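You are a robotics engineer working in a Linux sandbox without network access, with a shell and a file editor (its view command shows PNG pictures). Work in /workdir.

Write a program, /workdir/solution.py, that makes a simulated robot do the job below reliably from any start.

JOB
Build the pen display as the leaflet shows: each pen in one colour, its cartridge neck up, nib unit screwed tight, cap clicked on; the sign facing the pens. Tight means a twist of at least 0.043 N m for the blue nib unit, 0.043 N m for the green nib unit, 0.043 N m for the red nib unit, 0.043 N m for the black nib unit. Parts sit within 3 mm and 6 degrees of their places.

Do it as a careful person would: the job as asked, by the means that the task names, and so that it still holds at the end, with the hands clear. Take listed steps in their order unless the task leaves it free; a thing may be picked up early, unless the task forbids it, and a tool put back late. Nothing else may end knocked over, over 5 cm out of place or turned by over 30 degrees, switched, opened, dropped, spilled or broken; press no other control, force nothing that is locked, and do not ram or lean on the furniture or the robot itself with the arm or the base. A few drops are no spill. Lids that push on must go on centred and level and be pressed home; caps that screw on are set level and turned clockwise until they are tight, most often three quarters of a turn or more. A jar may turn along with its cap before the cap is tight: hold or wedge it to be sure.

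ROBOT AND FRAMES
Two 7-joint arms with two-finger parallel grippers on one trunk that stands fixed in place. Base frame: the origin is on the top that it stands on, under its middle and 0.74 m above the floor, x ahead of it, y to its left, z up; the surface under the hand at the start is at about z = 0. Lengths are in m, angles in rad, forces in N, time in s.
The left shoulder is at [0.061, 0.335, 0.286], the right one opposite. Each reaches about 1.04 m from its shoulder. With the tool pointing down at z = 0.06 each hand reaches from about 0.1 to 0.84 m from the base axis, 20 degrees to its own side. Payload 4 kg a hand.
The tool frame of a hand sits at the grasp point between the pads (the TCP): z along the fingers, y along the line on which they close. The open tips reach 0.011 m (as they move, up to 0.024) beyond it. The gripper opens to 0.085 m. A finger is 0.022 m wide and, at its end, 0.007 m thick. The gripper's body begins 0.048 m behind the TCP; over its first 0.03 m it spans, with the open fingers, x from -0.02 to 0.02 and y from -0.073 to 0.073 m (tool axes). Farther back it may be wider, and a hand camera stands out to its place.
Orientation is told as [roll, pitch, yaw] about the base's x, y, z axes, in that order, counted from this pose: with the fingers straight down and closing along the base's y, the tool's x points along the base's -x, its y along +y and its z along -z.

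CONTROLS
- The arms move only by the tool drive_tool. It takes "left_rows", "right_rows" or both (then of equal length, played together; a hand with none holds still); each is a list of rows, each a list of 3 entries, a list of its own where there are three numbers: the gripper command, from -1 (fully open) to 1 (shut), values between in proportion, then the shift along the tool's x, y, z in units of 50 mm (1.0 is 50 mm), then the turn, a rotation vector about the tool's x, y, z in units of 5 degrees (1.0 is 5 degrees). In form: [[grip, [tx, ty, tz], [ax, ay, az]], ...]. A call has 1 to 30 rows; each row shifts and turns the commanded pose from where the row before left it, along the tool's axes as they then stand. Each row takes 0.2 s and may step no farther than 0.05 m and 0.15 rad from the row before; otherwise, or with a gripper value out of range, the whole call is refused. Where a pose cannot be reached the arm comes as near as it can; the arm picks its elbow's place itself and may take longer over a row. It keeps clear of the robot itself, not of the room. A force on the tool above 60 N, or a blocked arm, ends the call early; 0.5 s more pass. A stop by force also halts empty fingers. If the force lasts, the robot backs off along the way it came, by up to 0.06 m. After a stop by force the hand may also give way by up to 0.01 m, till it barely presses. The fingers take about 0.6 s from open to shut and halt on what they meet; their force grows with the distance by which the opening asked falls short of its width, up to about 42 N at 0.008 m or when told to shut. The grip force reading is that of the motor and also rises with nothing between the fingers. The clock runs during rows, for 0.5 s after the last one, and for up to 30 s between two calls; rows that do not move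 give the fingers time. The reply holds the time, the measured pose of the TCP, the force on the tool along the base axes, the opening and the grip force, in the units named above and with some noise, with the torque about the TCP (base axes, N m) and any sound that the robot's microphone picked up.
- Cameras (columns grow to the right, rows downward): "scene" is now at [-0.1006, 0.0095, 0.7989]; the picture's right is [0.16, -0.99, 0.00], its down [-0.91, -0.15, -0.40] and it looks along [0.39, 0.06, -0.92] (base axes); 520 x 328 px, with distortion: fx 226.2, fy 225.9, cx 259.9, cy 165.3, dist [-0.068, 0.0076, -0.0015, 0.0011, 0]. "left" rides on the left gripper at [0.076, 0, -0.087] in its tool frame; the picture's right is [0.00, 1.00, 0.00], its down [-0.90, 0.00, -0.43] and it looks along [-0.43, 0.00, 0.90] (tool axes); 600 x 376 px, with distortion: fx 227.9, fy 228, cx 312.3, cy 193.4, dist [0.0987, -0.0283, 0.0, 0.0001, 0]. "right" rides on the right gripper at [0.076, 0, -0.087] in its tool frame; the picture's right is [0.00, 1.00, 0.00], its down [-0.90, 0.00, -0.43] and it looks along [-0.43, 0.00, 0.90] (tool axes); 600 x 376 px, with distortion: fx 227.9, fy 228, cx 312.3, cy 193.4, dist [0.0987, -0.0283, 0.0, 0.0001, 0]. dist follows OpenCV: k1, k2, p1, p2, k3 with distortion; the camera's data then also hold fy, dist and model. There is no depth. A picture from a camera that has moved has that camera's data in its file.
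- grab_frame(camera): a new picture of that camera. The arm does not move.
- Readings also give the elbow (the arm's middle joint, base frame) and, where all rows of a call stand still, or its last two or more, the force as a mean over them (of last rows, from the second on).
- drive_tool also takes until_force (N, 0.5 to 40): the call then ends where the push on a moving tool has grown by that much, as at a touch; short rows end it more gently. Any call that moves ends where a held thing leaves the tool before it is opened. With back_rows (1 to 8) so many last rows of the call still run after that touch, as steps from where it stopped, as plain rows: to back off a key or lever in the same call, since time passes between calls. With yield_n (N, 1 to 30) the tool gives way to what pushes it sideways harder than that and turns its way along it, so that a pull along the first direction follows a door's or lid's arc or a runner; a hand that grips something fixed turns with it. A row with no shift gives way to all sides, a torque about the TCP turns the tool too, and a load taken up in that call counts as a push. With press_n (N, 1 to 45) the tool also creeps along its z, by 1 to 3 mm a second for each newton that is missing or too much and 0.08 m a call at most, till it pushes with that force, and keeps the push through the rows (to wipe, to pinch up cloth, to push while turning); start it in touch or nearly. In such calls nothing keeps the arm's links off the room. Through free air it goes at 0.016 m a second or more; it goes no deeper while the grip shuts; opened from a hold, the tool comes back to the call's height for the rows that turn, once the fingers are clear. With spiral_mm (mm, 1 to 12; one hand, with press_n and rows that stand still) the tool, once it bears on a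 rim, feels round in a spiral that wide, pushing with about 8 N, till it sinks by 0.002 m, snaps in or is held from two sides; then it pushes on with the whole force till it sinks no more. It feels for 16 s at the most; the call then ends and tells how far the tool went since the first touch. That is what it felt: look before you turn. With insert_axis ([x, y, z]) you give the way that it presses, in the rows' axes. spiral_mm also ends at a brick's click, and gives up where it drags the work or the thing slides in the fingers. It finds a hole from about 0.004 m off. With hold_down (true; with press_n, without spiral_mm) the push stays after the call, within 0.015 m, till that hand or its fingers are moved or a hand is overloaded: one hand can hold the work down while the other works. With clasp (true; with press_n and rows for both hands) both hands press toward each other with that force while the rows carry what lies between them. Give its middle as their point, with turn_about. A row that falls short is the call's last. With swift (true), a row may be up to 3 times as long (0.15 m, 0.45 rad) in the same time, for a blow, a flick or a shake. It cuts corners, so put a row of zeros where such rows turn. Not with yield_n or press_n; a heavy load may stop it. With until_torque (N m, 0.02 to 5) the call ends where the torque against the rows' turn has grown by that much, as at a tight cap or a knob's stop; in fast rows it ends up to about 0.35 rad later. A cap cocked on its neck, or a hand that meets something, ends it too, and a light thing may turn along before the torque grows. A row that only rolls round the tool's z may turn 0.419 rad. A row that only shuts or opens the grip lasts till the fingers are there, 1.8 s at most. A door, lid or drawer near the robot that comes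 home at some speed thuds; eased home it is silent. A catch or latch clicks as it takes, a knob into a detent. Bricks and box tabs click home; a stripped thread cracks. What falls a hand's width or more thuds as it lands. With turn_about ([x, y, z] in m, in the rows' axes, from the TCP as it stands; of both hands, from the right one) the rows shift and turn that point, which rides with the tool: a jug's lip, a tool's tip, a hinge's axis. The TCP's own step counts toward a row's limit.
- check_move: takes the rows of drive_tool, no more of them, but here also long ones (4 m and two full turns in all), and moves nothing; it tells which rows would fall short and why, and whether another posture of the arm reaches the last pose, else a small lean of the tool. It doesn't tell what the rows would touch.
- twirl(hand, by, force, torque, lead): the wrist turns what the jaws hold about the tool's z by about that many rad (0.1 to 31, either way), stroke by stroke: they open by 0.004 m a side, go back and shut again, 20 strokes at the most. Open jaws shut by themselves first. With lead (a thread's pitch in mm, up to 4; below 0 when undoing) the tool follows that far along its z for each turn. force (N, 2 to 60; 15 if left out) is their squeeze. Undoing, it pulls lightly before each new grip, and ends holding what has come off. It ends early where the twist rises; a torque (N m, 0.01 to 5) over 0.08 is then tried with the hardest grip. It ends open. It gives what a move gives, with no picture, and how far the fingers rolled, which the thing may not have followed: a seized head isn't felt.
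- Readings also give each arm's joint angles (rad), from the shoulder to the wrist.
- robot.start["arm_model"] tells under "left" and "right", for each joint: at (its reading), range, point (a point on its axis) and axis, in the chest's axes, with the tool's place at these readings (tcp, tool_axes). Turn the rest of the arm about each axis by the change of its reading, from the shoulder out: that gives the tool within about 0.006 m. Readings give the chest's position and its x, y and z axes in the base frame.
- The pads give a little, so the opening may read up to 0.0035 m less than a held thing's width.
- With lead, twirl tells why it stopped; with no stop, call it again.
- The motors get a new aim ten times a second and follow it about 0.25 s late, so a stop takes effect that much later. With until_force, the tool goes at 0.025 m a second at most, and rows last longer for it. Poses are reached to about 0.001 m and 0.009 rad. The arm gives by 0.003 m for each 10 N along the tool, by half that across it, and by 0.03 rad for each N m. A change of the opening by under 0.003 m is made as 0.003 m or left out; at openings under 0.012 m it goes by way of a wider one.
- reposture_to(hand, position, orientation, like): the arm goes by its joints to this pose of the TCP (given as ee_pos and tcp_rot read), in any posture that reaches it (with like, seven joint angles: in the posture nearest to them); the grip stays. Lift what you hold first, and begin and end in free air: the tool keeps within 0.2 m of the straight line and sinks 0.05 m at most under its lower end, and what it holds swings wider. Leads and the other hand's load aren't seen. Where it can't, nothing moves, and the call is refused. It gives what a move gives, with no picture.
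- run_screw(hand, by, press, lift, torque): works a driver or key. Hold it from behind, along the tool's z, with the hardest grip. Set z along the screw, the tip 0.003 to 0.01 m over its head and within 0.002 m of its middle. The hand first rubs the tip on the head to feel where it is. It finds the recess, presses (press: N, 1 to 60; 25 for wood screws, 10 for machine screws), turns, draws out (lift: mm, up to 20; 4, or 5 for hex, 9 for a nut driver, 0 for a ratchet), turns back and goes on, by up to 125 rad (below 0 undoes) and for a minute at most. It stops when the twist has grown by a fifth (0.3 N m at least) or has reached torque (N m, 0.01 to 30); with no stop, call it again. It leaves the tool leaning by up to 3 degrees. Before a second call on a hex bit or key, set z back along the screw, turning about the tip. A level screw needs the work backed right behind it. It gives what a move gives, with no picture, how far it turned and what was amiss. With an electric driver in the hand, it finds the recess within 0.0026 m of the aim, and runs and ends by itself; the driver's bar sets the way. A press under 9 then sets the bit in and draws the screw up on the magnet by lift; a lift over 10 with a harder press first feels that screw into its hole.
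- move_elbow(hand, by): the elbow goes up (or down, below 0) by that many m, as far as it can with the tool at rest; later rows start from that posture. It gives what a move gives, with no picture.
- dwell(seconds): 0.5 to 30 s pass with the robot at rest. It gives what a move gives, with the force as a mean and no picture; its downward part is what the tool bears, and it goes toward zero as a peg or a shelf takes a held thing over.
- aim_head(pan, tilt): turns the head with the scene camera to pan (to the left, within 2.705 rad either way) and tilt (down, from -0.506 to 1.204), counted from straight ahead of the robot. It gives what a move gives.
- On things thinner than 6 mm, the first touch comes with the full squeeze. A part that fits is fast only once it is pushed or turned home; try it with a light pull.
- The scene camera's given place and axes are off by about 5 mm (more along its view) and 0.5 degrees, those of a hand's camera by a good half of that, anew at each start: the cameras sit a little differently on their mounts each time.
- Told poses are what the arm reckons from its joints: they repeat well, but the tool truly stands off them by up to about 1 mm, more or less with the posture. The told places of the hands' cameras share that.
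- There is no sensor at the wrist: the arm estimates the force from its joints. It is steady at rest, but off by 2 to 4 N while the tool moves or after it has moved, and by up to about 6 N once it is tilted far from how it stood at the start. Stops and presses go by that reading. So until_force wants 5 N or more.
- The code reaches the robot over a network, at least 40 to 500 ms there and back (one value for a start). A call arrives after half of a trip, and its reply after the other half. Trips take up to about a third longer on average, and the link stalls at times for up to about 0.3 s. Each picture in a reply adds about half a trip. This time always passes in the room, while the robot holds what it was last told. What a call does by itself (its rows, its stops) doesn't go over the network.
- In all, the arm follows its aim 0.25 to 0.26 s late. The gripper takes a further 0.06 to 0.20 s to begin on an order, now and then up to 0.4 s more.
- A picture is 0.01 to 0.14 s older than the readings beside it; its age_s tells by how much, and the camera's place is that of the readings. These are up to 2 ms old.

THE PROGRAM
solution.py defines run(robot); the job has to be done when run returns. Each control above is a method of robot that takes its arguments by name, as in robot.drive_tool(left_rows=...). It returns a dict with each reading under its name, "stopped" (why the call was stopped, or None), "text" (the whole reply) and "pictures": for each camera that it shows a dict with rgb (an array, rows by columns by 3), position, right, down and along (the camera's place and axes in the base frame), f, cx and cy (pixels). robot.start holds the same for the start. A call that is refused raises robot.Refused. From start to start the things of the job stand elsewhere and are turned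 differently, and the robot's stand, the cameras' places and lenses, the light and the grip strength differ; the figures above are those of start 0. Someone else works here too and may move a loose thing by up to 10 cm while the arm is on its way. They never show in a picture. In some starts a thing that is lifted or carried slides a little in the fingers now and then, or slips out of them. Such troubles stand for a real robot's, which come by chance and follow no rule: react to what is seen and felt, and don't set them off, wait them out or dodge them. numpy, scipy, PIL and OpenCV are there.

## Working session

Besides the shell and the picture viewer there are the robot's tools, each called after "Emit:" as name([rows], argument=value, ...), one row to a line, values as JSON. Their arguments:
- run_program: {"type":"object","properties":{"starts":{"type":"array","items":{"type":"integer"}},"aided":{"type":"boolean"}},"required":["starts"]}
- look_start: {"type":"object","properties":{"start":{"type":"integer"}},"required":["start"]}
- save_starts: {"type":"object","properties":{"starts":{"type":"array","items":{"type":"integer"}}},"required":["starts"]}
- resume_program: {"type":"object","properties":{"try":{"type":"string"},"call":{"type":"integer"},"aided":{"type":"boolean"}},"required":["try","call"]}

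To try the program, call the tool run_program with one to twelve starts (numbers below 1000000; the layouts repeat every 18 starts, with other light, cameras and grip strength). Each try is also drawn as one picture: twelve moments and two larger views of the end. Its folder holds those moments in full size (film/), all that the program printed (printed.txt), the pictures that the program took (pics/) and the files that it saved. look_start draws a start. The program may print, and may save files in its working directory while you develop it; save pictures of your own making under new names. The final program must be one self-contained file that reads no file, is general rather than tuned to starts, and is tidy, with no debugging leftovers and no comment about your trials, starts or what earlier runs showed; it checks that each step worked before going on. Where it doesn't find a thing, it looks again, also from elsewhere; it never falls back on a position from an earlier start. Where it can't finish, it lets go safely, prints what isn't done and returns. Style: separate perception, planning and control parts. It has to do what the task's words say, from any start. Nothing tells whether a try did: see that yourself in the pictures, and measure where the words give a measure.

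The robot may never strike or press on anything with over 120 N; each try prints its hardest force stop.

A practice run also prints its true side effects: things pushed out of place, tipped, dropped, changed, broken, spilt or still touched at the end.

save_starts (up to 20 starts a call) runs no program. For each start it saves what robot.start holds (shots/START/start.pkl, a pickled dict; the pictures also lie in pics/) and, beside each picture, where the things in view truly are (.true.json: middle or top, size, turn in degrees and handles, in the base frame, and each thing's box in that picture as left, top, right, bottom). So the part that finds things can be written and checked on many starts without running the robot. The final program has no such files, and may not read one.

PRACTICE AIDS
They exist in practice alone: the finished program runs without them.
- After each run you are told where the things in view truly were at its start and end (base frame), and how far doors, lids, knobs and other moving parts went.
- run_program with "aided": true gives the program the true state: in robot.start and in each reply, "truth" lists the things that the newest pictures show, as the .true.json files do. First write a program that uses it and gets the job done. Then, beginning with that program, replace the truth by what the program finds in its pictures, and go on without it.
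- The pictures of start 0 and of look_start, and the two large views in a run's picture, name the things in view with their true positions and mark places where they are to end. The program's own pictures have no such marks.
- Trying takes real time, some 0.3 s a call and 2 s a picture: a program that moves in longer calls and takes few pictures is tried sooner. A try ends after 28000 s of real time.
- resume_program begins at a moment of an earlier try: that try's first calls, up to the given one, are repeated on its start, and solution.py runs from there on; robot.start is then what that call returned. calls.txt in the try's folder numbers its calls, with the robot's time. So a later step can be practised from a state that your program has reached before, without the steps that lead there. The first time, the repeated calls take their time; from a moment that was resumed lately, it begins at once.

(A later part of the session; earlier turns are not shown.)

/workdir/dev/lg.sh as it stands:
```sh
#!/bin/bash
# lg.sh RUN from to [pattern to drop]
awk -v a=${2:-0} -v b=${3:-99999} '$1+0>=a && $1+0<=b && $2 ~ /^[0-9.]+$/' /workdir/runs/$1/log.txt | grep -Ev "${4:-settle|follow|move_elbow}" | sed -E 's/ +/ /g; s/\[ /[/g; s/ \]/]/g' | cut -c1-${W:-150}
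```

Emit:
run_program(starts=[18,31,32,33,34,35,37,22,23,25,26,27], aided=true)

```text
start 18: the program ran to its end; ended at 2512 s after 1449 calls; force stops 0; side effects: none; picture: runs/019_start18/film.png
truly, at the start (base frame, m): pen stand middle [0.296, -0.034, 0.015], turned -153.0 degrees; blue pen barrel middle [0.335, 0.205, 0.049], turned -90.0 degrees; green pen barrel middle [0.335, 0.305, 0.049], turned -90.0 degrees; red pen barrel middle [0.335, 0.155, 0.049], turned -90.0 degrees; black pen barrel middle [0.335, 0.255, 0.049], turned -90.0 degrees; purple ink bottle middle [0.358, -0.313, 0.041], turned 37.0 degrees; orange ink bottle middle [0.402, -0.251, 0.041], turned -132.0 degrees; pen sign middle [0.393, 0.23, 0.061], turned -90.0 degrees; blue nib unit middle [0.219, -0.221, 0.006], turned -37.0 degrees; blue pen cap middle [0.326, -0.129, 0.009], turned 128.0 degrees; green nib unit middle [0.246, -0.311, 0.014], turned -150.0 degrees; green pen cap middle [0.304, -0.332, 0.021], turned 115.0 degrees; red nib unit middle [0.395, -0.401, 0.018], turned 149.0 degrees; red pen cap middle [0.266, -0.392, 0.021], turned 1.0 degrees; black nib unit middle [0.285, -0.184, 0.006], turned -110.0 degrees; black pen cap middle [0.483, -0.136, 0.009], turned 46.0 degrees
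truly, at the end (base frame, m): pen stand middle [0.296, -0.034, 0.015], turned -153.0 degrees; blue pen barrel middle [0.347, 0.025, 0.051], turned -36.0 degrees; green pen barrel middle [0.304, 0.003, 0.051], turned -97.0 degrees; red pen barrel middle [0.262, -0.019, 0.051], turned -94.0 degrees; black pen barrel middle [0.219, -0.04, 0.051], turned -97.0 degrees; purple ink bottle middle [0.384, -0.02, 0.037], turned 4.0 degrees; orange ink bottle middle [0.233, -0.097, 0.037], turned -131.0 degrees; pen sign middle [0.312, -0.066, 0.063], turned -153.0 degrees; blue nib unit middle [0.347, 0.025, 0.112], turned -48.0 degrees; blue pen cap middle [0.347, 0.025, 0.124], turned -168.0 degrees; green nib unit middle [0.304, 0.003, 0.112], turned 23.0 degrees; green pen cap middle [0.304, 0.003, 0.124], turned -20.0 degrees; red nib unit middle [0.262, -0.019, 0.112], turned -17.0 degrees; red pen cap middle [0.262, -0.019, 0.124], turned -52.0 degrees; black nib unit middle [0.219, -0.04, 0.112], turned -20.0 degrees; black pen cap middle [0.219, -0.04, 0.124], turned 137.0 degrees
[452] Setback: the stand had been moved.
[792] Setback: the black nib unit called for another approach.
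[1449] The display is built.

start 31: the program ran to its end; ended at 1645 s after 897 calls; force stops 0; side effects: none; picture: runs/019_start31/film.png
truly, at the start (base frame, m): pen stand middle [0.231, -0.163, 0.015], turned 3.0 degrees; blue pen barrel middle [0.285, 0.055, 0.049], turned -90.0 degrees; blue ink cartridge middle [0.233, 0.105, 0.043], turned -90.0 degrees; green pen barrel middle [0.285, 0.155, 0.049], turned -90.0 degrees; green ink cartridge middle [0.233, 0.005, 0.043], turned -90.0 degrees; red pen barrel middle [0.285, 0.005, 0.049], turned -90.0 degrees; red ink cartridge middle [0.233, 0.155, 0.043], turned -90.0 degrees; black pen barrel middle [0.285, 0.105, 0.049], turned -90.0 degrees; black ink cartridge middle [0.233, 0.055, 0.043], turned -90.0 degrees; purple ink bottle middle [0.209, -0.407, 0.041], turned 126.0 degrees; pen sign middle [0.343, 0.08, 0.061], turned -90.0 degrees; blue nib unit middle [0.299, -0.59, 0.006], turned -73.0 degrees; blue pen cap middle [0.345, -0.482, 0.021], turned -100.0 degrees; green nib unit middle [0.259, -0.583, 0.006], turned -43.0 degrees; green pen cap middle [0.257, -0.418, 0.021], turned 155.0 degrees; red nib unit middle [0.246, -0.291, 0.006], turned 77.0 degrees
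truly, at the end (base frame, m): pen stand middle [0.231, -0.163, 0.015], turned 3.0 degrees; blue pen barrel middle [0.161, -0.197, 0.051], turned -121.0 degrees; green pen barrel middle [0.209, -0.194, 0.051], turned -121.0 degrees; red pen barrel middle [0.257, -0.191, 0.051], turned -121.0 degrees; black pen barrel middle [0.305, -0.188, 0.051], turned -117.0 degrees; black ink cartridge middle [0.304, -0.188, 0.071], turned -60.0 degrees; purple ink bottle middle [0.209, -0.407, 0.041], turned 126.0 degrees; orange ink bottle middle [0.148, -0.536, 0.016], turned -89.0 degrees; pen sign middle [0.343, 0.08, 0.061], turned -90.0 degrees; blue nib unit middle [0.161, -0.197, 0.112], turned 138.0 degrees; blue pen cap middle [0.345, -0.482, 0.021], turned -100.0 degrees; green nib unit middle [0.209, -0.194, 0.112], turned 152.0 degrees; green pen cap middle [0.257, -0.418, 0.021], turned 155.0 degrees; red nib unit middle [0.257, -0.191, 0.112], turned 44.0 degrees; red pen cap middle [0.337, -0.399, 0.021], turned 161.0 degrees; black nib unit middle [0.442, 0.1, 0.026], turned -21.0 degrees
[816] Setback: the black nib unit could not be looked at.
[818] Setback: the black nib unit could not be looked at.
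[820] Setback: the black nib unit could not be looked at.
[822] Setback: the black nib unit could not be looked at.
[824] Setback: the black nib unit could not be looked at.
[826] Setback: the black nib unit could not be looked at.
[828] Setback: the black nib unit could not be looked at.
[830] Setback: the black nib unit could not be looked at.
[832] Setback: the black nib unit could not be looked at.
[834] Setback: the black nib unit could not be looked at.
[836] Setback: the black nib unit could not be looked at.
[838] Setback: the black nib unit could not be looked at.
[840] Setback: the black nib unit could not be looked at.
[842] Setback: the black nib unit could not be looked at.
[844] Setback: the black nib unit could not be looked at.
[846] Setback: the black nib unit could not be looked at.
[848] Setback: the black nib unit could not be looked at.
[850] Setback: the black nib unit could not be looked at.
[852] Setback: the black nib unit could not be looked at.
[854] Setback: the black nib unit could not be looked at.
[856] Setback: the black nib unit could not be looked at.
[858] Setback: the black nib unit could not be looked at.
[860] Setback: the black nib unit could not be looked at.
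[862] Setback: the black nib unit could not be looked at.
[864] Setback: the black nib unit could not be looked at.
[866] Setback: the black nib unit could not be looked at.
[868] Setback: the black nib unit could not be looked at.
[870] Setback: the black nib unit could not be looked at.
[872] Setback: the black nib unit could not be looked at.
[874] Setback: the black nib unit could not be looked at.
[876] Setback: the black nib unit could not be looked at.
[878] Setback: the black nib unit could not be looked at.
[880] Setback: the black nib unit could not be looked at.
[882] Setback: the black nib unit could not be looked at.
[884] Setback: the black nib unit could not be looked at.
[886] Setback: the black nib unit could not be looked at.
[888] Setback: the black nib unit could not be looked at.
[897] Not done: blue nib unit, green nib unit, red nib unit, black nib unit, blue cap, green cap, red cap, black cap, purple ink bottle, orange ink bottle, teal sign.

start 32: the program ran to its end; ended at 2551 s after 1373 calls; force stops 0; side effects: none; picture: runs/019_start32/film.png
truly, at the start (base frame, m): pen stand middle [0.335, -0.135, 0.015], turned -90.0 degrees; blue pen barrel middle [0.335, 0.105, 0.049], turned -90.0 degrees; blue ink cartridge middle [0.283, 0.155, 0.043], turned -90.0 degrees; green pen barrel middle [0.335, 0.205, 0.049], turned -90.0 degrees; green ink cartridge middle [0.283, 0.055, 0.043], turned -90.0 degrees; red pen barrel middle [0.335, 0.055, 0.049], turned -90.0 degrees; red ink cartridge middle [0.283, 0.205, 0.043], turned -90.0 degrees; black pen barrel middle [0.335, 0.155, 0.049], turned -90.0 degrees; black ink cartridge middle [0.283, 0.105, 0.043], turned -90.0 degrees; purple ink bottle middle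 [0.412, -0.444, 0.041], turned -84.0 degrees; orange ink bottle middle [0.471, -0.314, 0.016], turned -87.0 degrees; pen sign middle [0.393, 0.13, 0.061], turned -90.0 degrees; blue nib unit middle [0.348, -0.415, 0.018], turned -19.0 degrees; blue pen cap middle [0.273, -0.385, 0.021], turned 33.0 degrees; green nib unit middle [0.423, -0.36, 0.014], turned 19.0 degrees; green pen cap middle [0.353, -0.522, 0.016], turned -123.0 degrees
truly, at the end (base frame, m): pen stand middle [0.335, -0.135, 0.015], turned -90.0 degrees; blue pen barrel middle [0.305, -0.063, 0.051], turned -93.0 degrees; green pen barrel middle [0.305, -0.111, 0.051], turned -93.0 degrees; red pen barrel middle [0.305, -0.159, 0.051], turned -92.0 degrees; black pen barrel middle [0.305, -0.207, 0.051], turned -92.0 degrees; purple ink bottle middle [0.362, -0.051, 0.037], turned -83.0 degrees; orange ink bottle middle [0.363, -0.22, 0.037], turned 117.0 degrees; pen sign middle [0.37, -0.136, 0.063], turned -89.0 degrees; blue nib unit middle [0.305, -0.063, 0.112], turned -49.0 degrees; blue pen cap middle [0.305, -0.063, 0.124], turned -23.0 degrees; green nib unit middle [0.305, -0.111, 0.112], turned 10.0 degrees; green pen cap middle [0.305, -0.111, 0.124], turned -44.0 degrees; red nib unit middle [0.305, -0.159, 0.112], turned -53.0 degrees; red pen cap middle [0.305, -0.159, 0.124], turned -15.0 degrees; black nib unit middle [0.305, -0.207, 0.112], turned 135.0 degrees; black pen cap middle [0.305, -0.207, 0.124], turned 167.0 degrees
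[1373] The display is built.

start 33: the program did not end by itself; ended at 219 s after 154 calls; force stops 0; side effects: none; picture: runs/019_start33/film.png
truly, at the start (base frame, m): pen stand middle [0.25, -0.044, 0.015], turned 8.0 degrees; blue pen barrel middle [0.285, 0.205, 0.049], turned -90.0 degrees; blue ink cartridge middle [0.233, 0.255, 0.043], turned -90.0 degrees; green pen barrel middle [0.285, 0.305, 0.049], turned -90.0 degrees; green ink cartridge middle [0.233, 0.155, 0.043], turned -90.0 degrees; red pen barrel middle [0.285, 0.155, 0.049], turned -90.0 degrees; red ink cartridge middle [0.233, 0.305, 0.043], turned -90.0 degrees; black pen barrel middle [0.285, 0.255, 0.049], turned -90.0 degrees; black ink cartridge middle [0.233, 0.205, 0.043], turned -90.0 degrees; purple ink bottle middle [0.331, -0.308, 0.041], turned 21.0 degrees; orange ink bottle middle [0.409, -0.215, 0.016], turned 92.0 degrees; pen sign middle [0.343, 0.23, 0.061], turned -90.0 degrees; blue nib unit middle [0.321, -0.4, 0.018], turned -50.0 degrees; blue pen cap middle [0.258, -0.343, 0.021], turned -12.0 degrees; green nib unit middle [0.182, -0.32, 0.006], turned -178.0 degrees; green pen cap middle [0.265, -0.177, 0.009], turned 83.0 degrees
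truly, at the end (base frame, m): pen stand middle [0.25, -0.044, 0.015], turned 8.0 degrees; blue pen barrel middle [0.285, 0.205, 0.049], turned -90.0 degrees; blue ink cartridge middle [0.233, 0.255, 0.043], turned -90.0 degrees; green pen barrel middle [0.285, 0.305, 0.049], turned -90.0 degrees; green ink cartridge middle [0.233, 0.155, 0.043], turned -90.0 degrees; red pen barrel middle [0.285, 0.155, 0.049], turned -90.0 degrees; red ink cartridge middle [0.233, 0.305, 0.043], turned -90.0 degrees; black pen barrel middle [0.285, 0.255, 0.049], turned -90.0 degrees; black ink cartridge middle [0.233, 0.205, 0.043], turned -90.0 degrees; purple ink bottle middle [0.331, -0.308, 0.041], turned 21.0 degrees; orange ink bottle middle [0.409, -0.215, 0.016], turned 92.0 degrees; pen sign middle [0.343, 0.23, 0.061], turned -90.0 degrees; blue nib unit middle [0.321, -0.4, 0.018], turned -50.0 degrees; blue pen cap middle [0.258, -0.343, 0.021], turned -12.0 degrees; green nib unit middle [0.182, -0.32, 0.006], turned -178.0 degrees; green pen cap middle [0.265, -0.177, 0.009], turned 83.0 degrees

start 34: the simulator could not run this start; take another

start 35: the program ran to its end; ended at 718 s after 479 calls; force stops 0; side effects: none; picture: runs/019_start35/film.png
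truly, at the start (base frame, m): pen stand middle [0.303, -0.137, 0.015], turned -36.0 degrees; blue pen barrel middle [0.335, 0.105, 0.049], turned -90.0 degrees; blue ink cartridge middle [0.283, 0.155, 0.043], turned -90.0 degrees; green pen barrel middle [0.335, 0.205, 0.049], turned -90.0 degrees; red pen barrel middle [0.335, 0.055, 0.049], turned -90.0 degrees; red ink cartridge middle [0.283, 0.205, 0.043], turned -90.0 degrees; black pen barrel middle [0.335, 0.155, 0.049], turned -90.0 degrees; purple ink bottle middle [0.388, -0.45, 0.041], turned -90.0 degrees; orange ink bottle middle [0.388, -0.35, 0.041], turned -90.0 degrees; pen sign middle [0.393, 0.13, 0.061], turned -90.0 degrees; blue nib unit middle [0.368, -0.501, 0.018], turned 169.0 degrees; blue pen cap middle [0.404, -0.308, 0.021], turned -125.0 degrees; green nib unit middle [0.262, -0.318, 0.018], turned 48.0 degrees; green pen cap middle [0.296, -0.538, 0.009], turned 88.0 degrees; red nib unit middle [0.332, -0.413, 0.018], turned -40.0 degrees; red pen cap middle [0.372, -0.399, 0.021], turned -174.0 degrees
truly, at the end (base frame, m): pen stand middle [0.303, -0.137, 0.015], turned -36.0 degrees; blue pen barrel middle [0.227, -0.119, 0.051], turned -157.0 degrees; blue ink cartridge middle [0.18, 0.06, 0.037], turned 30.0 degrees; green pen barrel middle [0.266, -0.148, 0.051], turned -97.0 degrees; green ink cartridge middle [0.266, -0.147, 0.071], turned -67.0 degrees; red pen barrel middle [0.305, -0.176, 0.051], turned 24.0 degrees; red ink cartridge middle [0.282, 0.205, 0.043], turned -90.0 degrees; black pen barrel middle [0.343, -0.204, 0.051], turned -97.0 degrees; black ink cartridge middle [0.282, 0.105, 0.043], turned -90.0 degrees; purple ink bottle middle [0.388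, -0.45, 0.041], turned -90.0 degrees; orange ink bottle middle [0.388, -0.35, 0.041], turned -90.0 degrees; pen sign middle [0.392, 0.13, 0.061], turned -90.0 degrees; blue nib unit middle [0.368, -0.501, 0.018], turned 169.0 degrees; blue pen cap middle [0.404, -0.308, 0.021], turned -125.0 degrees; green nib unit middle [0.262, -0.318, 0.018], turned 48.0 degrees; green pen cap middle [0.296, -0.538, 0.009], turned 88.0 degrees
[394] Setback: the blue cartridge could not be looked at.
[396] Setback: the blue cartridge could not be looked at.
[398] Setback: the blue cartridge could not be looked at.
[400] Setback: the blue cartridge could not be looked at.
[402] Setback: the blue cartridge could not be looked at.
[404] Setback: the blue cartridge could not be looked at.
[406] Setback: the blue cartridge could not be looked at.
[408] Setback: the blue cartridge could not be looked at.
[410] Setback: the blue cartridge could not be looked at.
[412] Setback: the blue cartridge could not be looked at.
[414] Setback: the blue cartridge could not be looked at.
[416] Setback: the blue cartridge could not be looked at.
[418] Setback: the blue cartridge could not be looked at.
[420] Setback: the blue cartridge could not be looked at.
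[422] Setback: the blue cartridge could not be looked at.
[424] Setback: the blue cartridge could not be looked at.
[426] Setback: the blue cartridge could not be looked at.
[428] Setback: the blue cartridge could not be looked at.
[430] Setback: the blue cartridge could not be looked at.
[432] Setback: the blue cartridge could not be looked at.
[434] Setback: the blue cartridge could not be looked at.
[436] Setback: the blue cartridge could not be looked at.
[438] Setback: the blue cartridge could not be looked at.
[440] Setback: the blue cartridge could not be looked at.
[442] Setback: the blue cartridge could not be looked at.
[444] Setback: the blue cartridge could not be looked at.
[446] Setback: the blue cartridge could not be looked at.
[448] Setback: the blue cartridge could not be looked at.
[450] Setback: the blue cartridge could not be looked at.
[452] Setback: the blue cartridge could not be looked at.
[454] Setback: the blue cartridge could not be looked at.
[456] Setback: the blue cartridge could not be looked at.
[458] Setback: the blue cartridge could not be looked at.
[460] Setback: the blue cartridge could not be looked at.
[462] Setback: the blue cartridge could not be looked at.
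[464] Setback: the blue cartridge could not be looked at.
[466] Setback: the blue cartridge could not be looked at.
[468] Setback: the blue cartridge could not be looked at.
[470] Setback: the blue cartridge could not be looked at.
[479] Not done: blue cartridge, green cartridge, red cartridge, black cartridge, blue nib unit, green nib unit, red nib unit, black nib unit, blue cap, green cap, red cap, black cap, purple ink bottle, orange ink bottle, teal sign.

start 37: the program did not end by itself; ended at 197 s after 146 calls; force stops 0; side effects: none; picture: runs/019_start37/film.png
truly, at the start (base frame, m): pen stand middle [0.198, 0.124, 0.015], turned 5.0 degrees; blue pen barrel middle [0.235, 0.305, 0.049], turned -90.0 degrees; green pen barrel middle [0.235, 0.405, 0.049], turned -90.0 degrees; red pen barrel middle [0.235, 0.255, 0.049], turned -90.0 degrees; black pen barrel middle [0.235, 0.355, 0.049], turned -90.0 degrees; purple ink bottle middle [0.307, -0.211, 0.041], turned -153.0 degrees; orange ink bottle middle [0.357, -0.099, 0.016], turned 90.0 degrees; pen sign middle [0.293, 0.33, 0.061], turned -90.0 degrees; blue nib unit middle [0.317, -0.301, 0.018], turned 29.0 degrees; blue pen cap middle [0.191, -0.112, 0.021], turned 42.0 degrees; green nib unit middle [0.181, -0.258, 0.018], turned -128.0 degrees; green pen cap middle [0.159, -0.169, 0.021], turned 130.0 degrees; red nib unit middle [0.271, -0.063, 0.006], turned -127.0 degrees; red pen cap middle [0.275, -0.318, 0.017], turned -41.0 degrees; black nib unit middle [0.135, -0.266, 0.006], turned -161.0 degrees; black pen cap middle [0.271, -0.268, 0.021], turned -113.0 degrees
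truly, at the end (base frame, m): pen stand middle [0.198, 0.124, 0.015], turned 5.0 degrees; blue pen barrel middle [0.235, 0.305, 0.049], turned -90.0 degrees; blue ink cartridge middle [0.183, 0.355, 0.043], turned -90.0 degrees; green pen barrel middle [0.235, 0.405, 0.049], turned -90.0 degrees; green ink cartridge middle [0.183, 0.255, 0.043], turned -90.0 degrees; red pen barrel middle [0.235, 0.255, 0.049], turned -90.0 degrees; red ink cartridge middle [0.183, 0.405, 0.043], turned -90.0 degrees; black pen barrel middle [0.235, 0.355, 0.049], turned -90.0 degrees; black ink cartridge middle [0.183, 0.305, 0.043], turned -90.0 degrees; purple ink bottle middle [0.307, -0.211, 0.041], turned -153.0 degrees; orange ink bottle middle [0.357, -0.099, 0.016], turned 90.0 degrees; pen sign middle [0.293, 0.33, 0.061], turned -90.0 degrees; blue nib unit middle [0.317, -0.301, 0.018], turned 29.0 degrees; blue pen cap middle [0.191, -0.112, 0.021], turned 42.0 degrees; green nib unit middle [0.181, -0.258, 0.018], turned -128.0 degrees; green pen cap middle [0.159, -0.169, 0.021], turned 130.0 degrees

start 22: the program ran to its end; ended at 810 s after 473 calls; force stops 0; side effects: none; picture: runs/019_start22/film.png
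truly, at the start (base frame, m): pen stand middle [0.264, -0.15, 0.015], turned -161.0 degrees; blue pen barrel middle [0.342, 0.047, 0.049], turned -92.0 degrees; blue ink cartridge middle [0.292, 0.098, 0.043], turned -92.0 degrees; green pen barrel middle [0.346, 0.147, 0.049], turned -92.0 degrees; green ink cartridge middle [0.289, -0.002, 0.043], turned -92.0 degrees; red pen barrel middle [0.341, -0.003, 0.049], turned -92.0 degrees; red ink cartridge middle [0.294, 0.148, 0.043], turned -92.0 degrees; black pen barrel middle [0.344, 0.097, 0.049], turned -92.0 degrees; black ink cartridge middle [0.29, 0.048, 0.043], turned -92.0 degrees; purple ink bottle middle [0.206, -0.365, 0.016], turned -92.0 degrees; orange ink bottle middle [0.459, -0.356, 0.028], turned -26.0 degrees; pen sign middle [0.401, 0.07, 0.061], turned -92.0 degrees; blue nib unit middle [0.233, -0.462, 0.006], turned -149.0 degrees; blue pen cap middle [0.363, -0.314, 0.009], turned 96.0 degrees; green nib unit middle [0.412, -0.413, 0.018], turned 19.0 degrees; green pen cap middle [0.265, -0.505, 0.021], turned 4.0 degrees
truly, at the end (base frame, m): pen stand middle [0.264, -0.15, 0.015], turned -161.0 degrees; blue pen barrel middle [0.323, -0.098, 0.051], turned -102.0 degrees; blue ink cartridge middle [0.292, 0.098, 0.043], turned -92.0 degrees; green pen barrel middle [0.277, -0.113, 0.051], turned -102.0 degrees; green ink cartridge middle [0.179, -0.021, 0.037], turned 119.0 degrees; red pen barrel middle [0.232, -0.129, 0.051], turned -100.0 degrees; red ink cartridge middle [0.294, 0.148, 0.043], turned -92.0 degrees; black pen barrel middle [0.186, -0.144, 0.051], turned -101.0 degrees; black ink cartridge middle [0.185, -0.144, 0.071], turned 169.0 degrees; purple ink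 bottle middle [0.206, -0.365, 0.016], turned -92.0 degrees; orange ink bottle middle [0.459, -0.356, 0.028], turned -26.0 degrees; pen sign middle [0.401, 0.07, 0.061], turned -92.0 degrees; blue nib unit middle [0.233, -0.462, 0.006], turned -149.0 degrees; blue pen cap middle [0.363, -0.314, 0.009], turned 96.0 degrees; green nib unit middle [0.412, -0.413, 0.018], turned 19.0 degrees; green pen cap middle [0.265, -0.505, 0.021], turned 4.0 degrees
e could not be looked at.
[390] Setback: the green cartridge could not be looked at.
[392] Setback: the green cartridge could not be looked at.
[394] Setback: the green cartridge could not be looked at.
[396] Setback: the green cartridge could not be looked at.
[398] Setback: the green cartridge could not be looked at.
[400] Setback: the green cartridge could not be looked at.
[402] Setback: the green cartridge could not be looked at.
[404] Setback: the green cartridge could not be looked at.
[406] Setback: the green cartridge could not be looked at.
[408] Setback: the green cartridge could not be looked at.
[410] Setback: the green cartridge could not be looked at.
[412] Setback: the green cartridge could not be looked at.
[414] Setback: the green cartridge could not be looked at.
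[416] Setback: the green cartridge could not be looked at.
[418] Setback: the green cartridge could not be looked at.
[420] Setback: the green cartridge could not be looked at.
[422] Setback: the green cartridge could not be looked at.
[424] Setback: the green cartridge could not be looked at.
[426] Setback: the green cartridge could not be looked at.
[428] Setback: the green cartridge could not be looked at.
[430] Setback: the green cartridge could not be looked at.
[432] Setback: the green cartridge could not be looked at.
[434] Setback: the green cartridge could not be looked at.
[436] Setback: the green cartridge could not be looked at.
[438] Setback: the green cartridge could not be looked at.
[440] Setback: the green cartridge could not be looked at.
[442] Setback: the green cartridge could not be looked at.
[444] Setback: the green cartridge could not be looked at.
[446] Setback: the green cartridge could not be looked at.
[448] Setback: the green cartridge could not be looked at.
[450] Setback: the green cartridge could not be looked at.
[452] Setback: the green cartridge could not be looked at.
[454] Setback: the green cartridge could not be looked at.
[456] Setback: the green cartridge could not be looked at.
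[458] Setback: the green cartridge could not be looked at.
[460] Setback: the green cartridge could not be looked at.
[462] Setback: the green cartridge could not be looked at.
[464] Setback: the green cartridge could not be looked at.
[473] Not done: blue cartridge, green cartridge, red cartridge, black cartridge, blue nib unit, green nib unit, red nib unit, black nib unit, blue cap, green cap, red cap, black cap, purple ink bottle, orange ink bottle, teal sign.

start 23: the program ran to its end; ended at 3646 s after 2046 calls; force stops 0; side effects: none; picture: runs/019_start23/film.png
truly, at the start (base frame, m): pen stand middle [0.277, -0.066, 0.015], turned 15.0 degrees; blue pen barrel middle [0.335, 0.155, 0.049], turned -90.0 degrees; blue ink cartridge middle [0.283, 0.205, 0.043], turned -90.0 degrees; green pen barrel middle [0.335, 0.255, 0.049], turned -90.0 degrees; green ink cartridge middle [0.283, 0.105, 0.043], turned -90.0 degrees; red pen barrel middle [0.335, 0.105, 0.049], turned -90.0 degrees; red ink cartridge middle [0.283, 0.255, 0.043], turned -90.0 degrees; black pen barrel middle [0.335, 0.205, 0.049], turned -90.0 degrees; black ink cartridge middle [0.283, 0.155, 0.043], turned -90.0 degrees; purple ink bottle middle [0.388, -0.4, 0.041], turned -90.0 degrees; orange ink bottle middle [0.388, -0.3, 0.041], turned -90.0 degrees; pen sign middle [0.393, 0.18, 0.061], turned -90.0 degrees; blue nib unit middle [0.393, -0.506, 0.006], turned -64.0 degrees; blue pen cap middle [0.301, -0.305, 0.021], turned 72.0 degrees; green nib unit middle [0.242, -0.455, 0.006], turned -112.0 degrees; green pen cap middle [0.373, -0.355, 0.021], turned -69.0 degrees
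truly, at the end (base frame, m): pen stand middle [0.277, -0.066, 0.015], turned 15.0 degrees; blue pen barrel middle [0.215, -0.114, 0.051], turned -107.0 degrees; green pen barrel middle [0.262, -0.102, 0.051], turned -106.0 degrees; red pen barrel middle [0.308, -0.089, 0.051], turned -107.0 degrees; black pen barrel middle [0.354, -0.076, 0.051], turned -107.0 degrees; purple ink bottle middle [0.187, -0.063, 0.037], turned 165.0 degrees; orange ink bottle middle [0.351, -0.016, 0.037], turned 74.0 degrees; pen sign middle [0.267, -0.033, 0.063], turned 15.0 degrees; blue nib unit middle [0.215, -0.114, 0.112], turned -28.0 degrees; blue pen cap middle [0.215, -0.114, 0.124], turned -61.0 degrees; green nib unit middle [0.262, -0.102, 0.112], turned -25.0 degrees; green pen cap middle [0.262, -0.102, 0.124], turned -29.0 degrees; red nib unit middle [0.308, -0.089, 0.112], turned -147.0 degrees; red pen cap middle [0.308, -0.089, 0.124], turned -27.0 degrees; black nib unit middle [0.354, -0.076, 0.112], turned -68.0 degrees; black pen cap middle [0.354, -0.076, 0.124], turned 150.0 degrees
[796] Setback: the red nib unit did not come tight.
[2046] The display is built.

start 25: the program ran to its end; ended at 742 s after 455 calls; force stops 0; side effects: none; picture: runs/019_start25/film.png
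truly, at the start (base frame, m): pen stand middle [0.337, -0.125, 0.015], turned 149.0 degrees; blue pen barrel middle [0.335, 0.105, 0.049], turned -90.0 degrees; blue ink cartridge middle [0.283, 0.155, 0.043], turned -90.0 degrees; green pen barrel middle [0.335, 0.205, 0.049], turned -90.0 degrees; green ink cartridge middle [0.283, 0.055, 0.043], turned -90.0 degrees; red pen barrel middle [0.335, 0.055, 0.049], turned -90.0 degrees; red ink cartridge middle [0.283, 0.205, 0.043], turned -90.0 degrees; black pen barrel middle [0.335, 0.155, 0.049], turned -90.0 degrees; black ink cartridge middle [0.283, 0.105, 0.043], turned -90.0 degrees; purple ink bottle middle [0.388, -0.45, 0.041], turned -90.0 degrees; orange ink bottle middle [0.383, -0.503, 0.041], turned -154.0 degrees; pen sign middle [0.393, 0.13, 0.061], turned -90.0 degrees; blue nib unit middle [0.399, -0.311, 0.018], turned 34.0 degrees; blue pen cap middle [0.384, -0.346, 0.021], turned -3.0 degrees; green nib unit middle [0.396, -0.399, 0.018], turned -18.0 degrees; green pen cap middle [0.217, -0.451, 0.009], turned 2.0 degrees
truly, at the end (base frame, m): pen stand middle [0.337, -0.125, 0.015], turned 149.0 degrees; blue pen barrel middle [0.414, -0.136, 0.051], turned 29.0 degrees; blue ink cartridge middle [0.413, -0.135, 0.071], turned 1.0 degrees; green pen barrel middle [0.373, -0.111, 0.051], turned -90.0 degrees; green ink cartridge middle [0.372, -0.111, 0.071], turned -91.0 degrees; red pen barrel middle [0.332, -0.087, 0.051], turned 89.0 degrees; red ink cartridge middle [0.283, 0.205, 0.043], turned -90.0 degrees; black pen barrel middle [0.29, -0.062, 0.051], turned -91.0 degrees; black ink cartridge middle [0.398, 0.316, 0.037], turned 89.0 degrees; purple ink bottle middle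 [0.388, -0.45, 0.041], turned -90.0 degrees; orange ink bottle middle [0.383, -0.503, 0.041], turned -154.0 degrees; pen sign middle [0.393, 0.13, 0.061], turned -90.0 degrees; blue nib unit middle [0.399, -0.311, 0.018], turned 34.0 degrees; blue pen cap middle [0.384, -0.346, 0.021], turned -3.0 degrees; green nib unit middle [0.396, -0.399, 0.018], turned -18.0 degrees; green pen cap middle [0.217, -0.451, 0.009], turned 2.0 degrees
 left hand fell short.
[445] Setback: the left hand fell short.
[445] Setback: the black cartridge could not be held out.
[445] Setback: the black cartridge could not be held out.
[445] Setback: the black cartridge could not be held out.
[445] Setback: the black cartridge could not be held out.
[445] Setback: the black cartridge could not be held out.
[445] Setback: the black cartridge could not be held out.
[445] Setback: the black cartridge could not be held out.
[445] Setback: the black cartridge could not be held out.
[445] Setback: the black cartridge could not be held out.
[445] Setback: the black cartridge could not be held out.
[445] Setback: the black cartridge could not be held out.
[445] Setback: the black cartridge could not be held out.
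[445] Setback: the black cartridge could not be held out.
[445] Setback: the black cartridge could not be held out.
[445] Setback: the black cartridge could not be held out.
[445] Setback: the black cartridge could not be held out.
[445] Setback: the black cartridge could not be held out.
[445] Setback: the black cartridge could not be held out.
[445] Setback: the black cartridge could not be held out.
[445] Setback: the black cartridge could not be held out.
[445] Setback: the black cartridge could not be held out.
[445] Setback: the black cartridge could not be held out.
[445] Setback: the black cartridge could not be held out.
[445] Setback: the black cartridge could not be held out.
[445] Setback: the black cartridge could not be held out.
[445] Setback: the black cartridge could not be held out.
[445] Setback: the black cartridge could not be held out.
[445] Setback: the black cartridge could not be held out.
[445] Setback: the black cartridge could not be held out.
[445] Setback: the black cartridge could not be held out.
[445] Setback: the black cartridge could not be held out.
[445] Setback: the black cartridge could not be held out.
[445] Setback: the black cartridge could not be held out.
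[445] Setback: the black cartridge could not be held out.
[445] Setback: the black cartridge could not be held out.
[445] Setback: the black cartridge could not be held out.
[445] Setback: the black cartridge could not be held out.
[445] Setback: the black cartridge could not be held out.
[455] Not done: blue cartridge, green cartridge, red cartridge, black cartridge, blue nib unit, green nib unit, red nib unit, black nib unit, blue cap, green cap, red cap, black cap, purple ink bottle, orange ink bottle, teal sign.

start 26: the program ran to its end; ended at 3452 s after 1876 calls; force stops 0; side effects: none; picture: runs/019_start26/film.png
truly, at the start (base frame, m): pen stand middle [0.319, -0.027, 0.015], turned 25.0 degrees; blue pen barrel middle [0.335, 0.205, 0.049], turned -90.0 degrees; blue ink cartridge middle [0.283, 0.255, 0.043], turned -90.0 degrees; green pen barrel middle [0.335, 0.305, 0.049], turned -90.0 degrees; green ink cartridge middle [0.283, 0.155, 0.043], turned -90.0 degrees; red pen barrel middle [0.335, 0.155, 0.049], turned -90.0 degrees; red ink cartridge middle [0.283, 0.305, 0.043], turned -90.0 degrees; black pen barrel middle [0.335, 0.255, 0.049], turned -90.0 degrees; black ink cartridge middle [0.283, 0.205, 0.043], turned -90.0 degrees; purple ink bottle middle [0.405, -0.459, 0.016], turned 1.0 degrees; orange ink bottle middle [0.464, -0.263, 0.016], turned 91.0 degrees; pen sign middle [0.393, 0.23, 0.061], turned -90.0 degrees; blue nib unit middle [0.233, -0.346, 0.006], turned -42.0 degrees; blue pen cap middle [0.303, -0.276, 0.021], turned -23.0 degrees; green nib unit middle [0.338, -0.177, 0.012], turned 138.0 degrees; green pen cap middle [0.384, -0.321, 0.021], turned 87.0 degrees
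truly, at the end (base frame, m): pen stand middle [0.319, -0.027, 0.015], turned 25.0 degrees; blue pen barrel middle [0.266, -0.085, 0.051], turned -37.0 degrees; green pen barrel middle [0.31, -0.065, 0.051], turned -99.0 degrees; red pen barrel middle [0.353, -0.045, 0.051], turned -98.0 degrees; black pen barrel middle [0.397, -0.025, 0.051], turned -98.0 degrees; purple ink bottle middle [0.231, -0.038, 0.037], turned 42.0 degrees; orange ink bottle middle [0.386, 0.033, 0.037], turned -122.0 degrees; pen sign middle [0.16, 0.018, 0.019], turned 8.0 degrees; blue nib unit middle [0.266, -0.085, 0.112], turned 133.0 degrees; blue pen cap middle [0.266, -0.085, 0.124], turned -50.0 degrees; green nib unit middle [0.31, -0.065, 0.112], turned -39.0 degrees; green pen cap middle [0.31, -0.065, 0.124], turned -33.0 degrees; red nib unit middle [0.353, -0.045, 0.112], turned -138.0 degrees; red pen cap middle [0.353, -0.045, 0.124], turned 142.0 degrees; black nib unit middle [0.397, -0.025, 0.112], turned -94.0 degrees; black pen cap middle [0.397, -0.025, 0.124], turned 8.0 degrees
ther approach.
[1561] Setback: the teal sign was not made out in the fingers.
[1569] Setback: the teal sign was not made out in the fingers.
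[1577] Setback: the teal sign was not made out in the fingers.
[1585] Setback: the teal sign was not made out in the fingers.
[1593] Setback: the teal sign was not made out in the fingers.
[1601] Setback: the teal sign was not made out in the fingers.
[1609] Setback: the teal sign was not made out in the fingers.
[1617] Setback: the teal sign was not made out in the fingers.
[1625] Setback: the teal sign was not made out in the fingers.
[1633] Setback: the teal sign was not made out in the fingers.
[1641] Setback: the teal sign was not made out in the fingers.
[1649] Setback: the teal sign was not made out in the fingers.
[1657] Setback: the teal sign was not made out in the fingers.
[1665] Setback: the teal sign was not made out in the fingers.
[1673] Setback: the teal sign was not made out in the fingers.
[1681] Setback: the teal sign was not made out in the fingers.
[1689] Setback: the teal sign was not made out in the fingers.
[1697] Setback: the teal sign was not made out in the fingers.
[1705] Setback: the teal sign was not made out in the fingers.
[1713] Setback: the teal sign was not made out in the fingers.
[1721] Setback: the teal sign was not made out in the fingers.
[1729] Setback: the teal sign was not made out in the fingers.
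[1737] Setback: the teal sign was not made out in the fingers.
[1745] Setback: the teal sign was not made out in the fingers.
[1753] Setback: the teal sign was not made out in the fingers.
[1761] Setback: the teal sign was not made out in the fingers.
[1769] Setback: the teal sign was not made out in the fingers.
[1777] Setback: the teal sign was not made out in the fingers.
[1785] Setback: the teal sign was not made out in the fingers.
[1793] Setback: the teal sign was not made out in the fingers.
[1801] Setback: the teal sign was not made out in the fingers.
[1809] Setback: the teal sign was not made out in the fingers.
[1817] Setback: the teal sign was not made out in the fingers.
[1825] Setback: the teal sign was not made out in the fingers.
[1833] Setback: the teal sign was not made out in the fingers.
[1841] Setback: the teal sign was not made out in the fingers.
[1849] Setback: the teal sign was not made out in the fingers.
[1857] Setback: the teal sign was not made out in the fingers.
[1865] Setback: the teal sign was not made out in the fingers.
[1876] Not done: teal sign.

start 27: the program did not end by itself; ended at 229 s after 151 calls; force stops 0; side effects: none; picture: runs/019_start27/film.png
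truly, at the start (base frame, m): pen stand middle [0.25, 0.027, 0.015], turned 26.0 degrees; blue pen barrel middle [0.294, 0.249, 0.049], turned -94.0 degrees; green pen barrel middle [0.301, 0.348, 0.049], turned -94.0 degrees; red pen barrel middle [0.29, 0.199, 0.049], turned -94.0 degrees; red ink cartridge middle [0.249, 0.352, 0.043], turned -94.0 degrees; black pen barrel middle [0.297, 0.299, 0.049], turned -94.0 degrees; purple ink bottle middle [0.345, -0.232, 0.041], turned -28.0 degrees; orange ink bottle middle [0.359, -0.148, 0.041], turned -156.0 degrees; pen sign middle [0.353, 0.269, 0.061], turned -94.0 degrees; blue nib unit middle [0.174, -0.247, 0.006], turned 128.0 degrees; blue pen cap middle [0.268, -0.33, 0.021], turned -175.0 degrees; green nib unit middle [0.385, -0.289, 0.006], turned 12.0 degrees; green pen cap middle [0.154, -0.3, 0.009], turned -11.0 degrees; red nib unit middle [0.316, -0.281, 0.018], turned -120.0 degrees; red pen cap middle [0.245, -0.199, 0.021], turned 59.0 degrees; black nib unit middle [0.348, -0.323, 0.018], turned -14.0 degrees
truly, at the end (base frame, m): pen stand middle [0.25, 0.027, 0.015], turned 26.0 degrees; blue pen barrel middle [0.294, 0.249, 0.049], turned -94.0 degrees; blue ink cartridge middle [0.245, 0.303, 0.043], turned -94.0 degrees; green pen barrel middle [0.301, 0.348, 0.049], turned -94.0 degrees; green ink cartridge middle [0.238, 0.203, 0.043], turned -94.0 degrees; red pen barrel middle [0.29, 0.199, 0.049], turned -94.0 degrees; red ink cartridge middle [0.249, 0.352, 0.043], turned -94.0 degrees; black pen barrel middle [0.297, 0.299, 0.049], turned -94.0 degrees; black ink cartridge middle [0.242, 0.253, 0.043], turned -94.0 degrees; purple ink bottle middle [0.345, -0.232, 0.041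], turned -28.0 degrees; orange ink bottle middle [0.359, -0.148, 0.041], turned -156.0 degrees; pen sign middle [0.353, 0.269, 0.061], turned -94.0 degrees; blue nib unit middle [0.174, -0.247, 0.006], turned 128.0 degrees; blue pen cap middle [0.268, -0.33, 0.021], turned -175.0 degrees; green nib unit middle [0.385, -0.289, 0.006], turned 12.0 degrees; green pen cap middle [0.154, -0.3, 0.009], turned -11.0 degrees
```

```bash
cd /workdir/dev; sed -i 's/    note(.PRINT., \*a); _print(f"\[{DEVS\[.calls.\]}\]", \*a)/    note("PRINT", *a)\n    if not a[0].startswith("Setback"): _print(*a)/' prelude.py; grep -n -A3 "^def print" prelude.py; for s in 33 37 27; do echo == $s; tail -4 ../runs/019_start$s/log.txt | cut -c1-200; tail -3 ../runs/019_start$s/printed.txt | cut -c1-300; tail -3 ../runs/019_start$s/calls.txt | cut -c1-200; ls ../runs/019_start$s; done; grep real ../runs/019*/log.txt
```

```text
11:def print(*a):
12-    note("PRINT", *a)
13-    if not a[0].startswith("Setback"): _print(*a)
14-def tname(p): return 'pen sign' if p.kind is SIGN else p.colour + ' ' + KN[p.kind]
== 33
 154  218.9 found green nib unit 0.65 at [ 181.61 -319.39    6.52] tilt 99 err [-0.39  0.61  0.52] tt 99
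 154  218.9 found green cap 0.60 at [ 265.77 -177.19    8.85] tilt 89 err [ 0.77 -0.19 -0.15] tt 90
 154  218.9 found red nib unit 0.53 at [ 224.27 -303.63   17.78] tilt 100
 154  218.9 found red cap 0.62 at [ 274.25 -395.69   21.05] tilt 89
152 217.8 s drive_tool
153 218.9 s dwell
154 219.0 s grab_frame
calls.txt
film
film.png
log.txt
pics
printed.txt
solution.py
== 37
 146  196.4 found green nib unit 0.62 at [ 179.68 -257.     18.53] tilt 101 err [-1.32  1.    0.53] tt 99
 146  196.4 found green cap 0.67 at [ 158.2  -168.67   21.9 ] tilt 89 err [-0.8   0.33  0.9 ] tt 89
 146  196.4 found red nib unit 0.62 at [271.21 -63.34   6.88] tilt 100 err [ 0.21 -0.34  0.88] tt 99
 146  196.4 found red cap 0.68 at [ 273.05 -317.46   17.02] tilt 72 err [-1.95  0.54  0.02] tt 70
144 195.4 s drive_tool
145 196.4 s dwell
146 196.5 s grab_frame
calls.txt
film
film.png
log.txt
pics
printed.txt
solution.py
== 27
 151  228.6 found blue nib unit 0.53 at [ 174.46 -247.87    6.1 ] tilt 100 err [ 0.46 -0.87  0.1 ] tt 99
 151  228.6 found blue cap 0.66 at [ 268.09 -331.15   20.44] tilt 91 err [ 0.09 -1.15 -0.56] tt 90
 151  228.6 found green nib unit 0.62 at [ 383.77 -289.61    5.97] tilt 104 err [-1.23 -0.61 -0.03] tt 99
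 151  228.6 found green cap 0.73 at [ 154.24 -300.74    9.2 ] tilt 89 err [ 0.24 -0.74  0.2 ] tt 90
149 227.4 s drive_tool
150 228.6 s dwell
151 228.8 s grab_frame
calls.txt
film
film.png
log.txt
pics
printed.txt
solution.py
../runs/019_start18/log.txt:1449 2511.4 real 3461.24 cpu 157.92
../runs/019_start22/log.txt: 473  810.1 real 1423.20 cpu 161.91
../runs/019_start23/log.txt:2046 3646.4 real 4882.80 cpu 450.04
../runs/019_start25/log.txt: 455  742.0 real 1317.07 cpu 131.67
../runs/019_start26/log.txt:1876 3451.8 real 4726.72 cpu 305.72
../runs/019_start31/log.txt: 897 1644.6 real 2519.17 cpu 184.93
../runs/019_start32/log.txt:1373 2550.6 real 3555.83 cpu 171.35
../runs/019_start35/log.txt: 479  717.9 real 1330.41 cpu 162.24
```

```bash
cd /workdir/dev; W=210 ./lg.sh 019_start31 800 819 "settle|follow"; echo; W=210 ./lg.sh 019_start35 378 397 "settle|follow"; echo;  W=210 ./lg.sh 019_start22 370 391 "settle|follow"; echo; W=230 ./lg.sh 019_start25 425 445 "follow" | head -24
```

```text
 808 1514.6 shut 12.50 12.40 [0.06 0.02 0.94]
 810 1517.4 == black nib unit 4
 813 1523.9 ! right move_elbow ['right hand out of reach, approached as far as the arm can: row 1']
 816 1526.8 PRINT Setback: the black nib unit could not be looked at.
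 816 1526.8 == black nib unit 5
 818 1529.4 PRINT Setback: the black nib unit could not be looked at.
 818 1529.4 == black nib unit 6

 379 576.3 == blue cartridge 1
 384 581.3 confirm blue cartridge True at [282.09 155.61 42.] tilt 0 err [-0.91 0.61 -1.] tt 0
 385 581.3 take blue cartridge left 0.00 4.00 0.00 20.80
 391 590.0 shut 6.80 6.80 [0.81 -0.98 0.16]
 392 591.6 == blue cartridge 2
 394 595.5 PRINT Setback: the blue cartridge could not be looked at.
 394 595.5 == blue cartridge 3
 396 598.1 PRINT Setback: the blue cartridge could not be looked at.
 396 598.1 == blue cartridge 4

 372 647.8 ! left move_elbow ['left hand out of reach, approached as far as the arm can: row 1']
 378 658.2 confirm green cartridge True at [289.32 -1.55 43.46] tilt 1 err [0.32 0.45 0.46] tt 0
 379 658.2 take green cartridge right 0.01 4.00 0.00 20.80
 385 669.0 shut 6.80 6.80 [0.56 -0.24 -0.38]
 386 671.0 == green cartridge 2
 388 674.2 PRINT Setback: the green cartridge could not be looked at.
 388 674.2 == green cartridge 3
 390 677.0 PRINT Setback: the green cartridge could not be looked at.
 390 677.0 == green cartridge 4

 430 677.1 inspect black cartridge 0.83 d[-1.15 -0.15 3.45] r[0.02 -1.29 -0.] at [328.89 23.2 282.33] tilt 45 err [-1.11 -2.8 -3.67] tt 44
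 434 682.1 inspect2 0.73 d[0. -0.33 0.] r[0. -0. 0.] d[0.01 -1.95 -0.37] r[1.6 0.01 0.]
 440 690.1 barrel 0.81 [0.03 -0.46 -0.03]
 440 690.1 hover left [2.64 2.47 -0.75]
 440 690.1 own view 0.82 [2.18 1.23] d[-1.1 1.82 -0.01] r[-1.09 2.63 0.]
 441 694.8 ! left drive_tool [' as the arm can: row 16 (row 16: joint 6, 7 at its end (1 is at the shoulder); short by 0.001 m and 0.105 rad)'] [1.71 1.33 2.06 1.62 -1.27 2.05 -3.06] [0.41 -0.07 1.18 1.72 0.07 1.45 0.25]
 441 694.8 settle [4.82 -3.98 1.58] [-1.7 -1.07 -60.26]
 442 695.8 ! left drive_tool ['ar as the arm can: row 1 (row 1: joint 6, 7 at its end (1 is at the shoulder); short by 0.002 m and 0.122 rad)'] [1.71 1.33 2.06 1.62 -1.26 2.05 -3.06] [0.41 -0.07 1.18 1.72 0.07 1.45 0.25]
 442 695.8 settle [5.42 -2.48 12.68] [-1.82 -1.08 -59.74]
 443 696.7 ! left drive_tool ['ar as the arm can: row 1 (row 1: joint 6, 7 at its end (1 is at the shoulder); short by 0.002 m and 0.122 rad)'] [1.71 1.33 2.06 1.63 -1.26 2.05 -3.06] [0.41 -0.07 1.18 1.72 0.07 1.45 0.25]
 443 696.7 settle [5.12 -0.98 19.68] [-1.72 -1.03 -59.74]
 444 697.6 ! left drive_tool ['ar as the arm can: row 1 (row 1: joint 6, 7 at its end (1 is at the shoulder); short by 0.003 m and 0.122 rad)'] [1.71 1.33 2.06 1.64 -1.26 2.05 -3.06] [0.41 -0.07 1.18 1.72 0.07 1.45 0.25]
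 444 697.6 settle [5.62 -0.18 22.78] [-2.27 -1.13 -59.27]
 445 698.8 ! left drive_tool [' far as the arm can: row 2 (row 2: joint 6, 7 at its end (1 is at the shoulder); short by 0.021 m and 0.0 rad)'] [1.71 1.29 2.08 1.62 -1.24 2.06 -3.05] [0.41 -0.07 1.18 1.72 0.07 1.45 0.25]
 445 698.8 PRINT Setback: the left hand fell short.
 445 698.8 == black cartridge 3
 445 698.8 PRINT Setback: the black cartridge could not be held out.
 445 698.8 == black cartridge 4
 445 698.8 PRINT Setback: the black cartridge could not be held out.
 445 698.8 == black cartridge 5
 445 698.8 PRINT Setback: the black cartridge could not be held out.
 445 698.8 == black cartridge 6
 445 698.8 PRINT Setback: the black cartridge could not be held out.
 445 698.8 == black cartridge 7
```

```bash
cd /workdir; free -m; cat /sys/fs/cgroup/memory.max /sys/fs/cgroup/memory.peak /sys/fs/cgroup/memory.events 2>/dev/null; dmesg 2>/dev/null | tail -5; cat runs/019_start33/printed.txt | head; for s in 33 37 27 18 32 23; do ls -l --time-style=full-iso runs/019_start$s/log.txt runs/019_start$s/calls.txt | awk '{print $7,$9}'; done; ls -l --time-style=full-iso runs/019_start33/pics | tail -2; du -sh runs; df -h /workdir | tail -1; for s in 18 32 23 26 31; do awk '$1>135 && $1<165 {print $1,$2}' runs/019_start$s/calls.txt | awk 'NR>1 && $2-p>10 {print $1,$2-p} {p=$2}'; done
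```

```text
               total        used        free      shared  buff/cache   available
Mem:            3984         331        3697          13         158        3652
Swap:              0           0           0
00:00:00.000000000 runs/019_start33/calls.txt
08:50:45.805263997 runs/019_start33/log.txt
00:00:00.000000000 runs/019_start37/calls.txt
08:53:02.485269761 runs/019_start37/log.txt
00:00:00.000000000 runs/019_start27/calls.txt
08:54:39.737273863 runs/019_start27/log.txt
00:00:00.000000000 runs/019_start18/calls.txt
09:44:48.801400781 runs/019_start18/log.txt
00:00:00.000000000 runs/019_start32/calls.txt
09:46:11.385404264 runs/019_start32/log.txt
00:00:00.000000000 runs/019_start23/calls.txt
10:08:46.977461441 runs/019_start23/log.txt
-rw-r--r-- 1 agent agent    277 1970-01-01 00:00:00.000000000 +0000 180_right.json
-rw-r--r-- 1 agent agent 307891 1970-01-01 00:00:00.000000000 +0000 180_right.png
2.3G	runs
/dev/vda        252G  3.7G   78G   5% /
154 30.3
153 30.5
158 30.3
155 30.4
157 30.3
```

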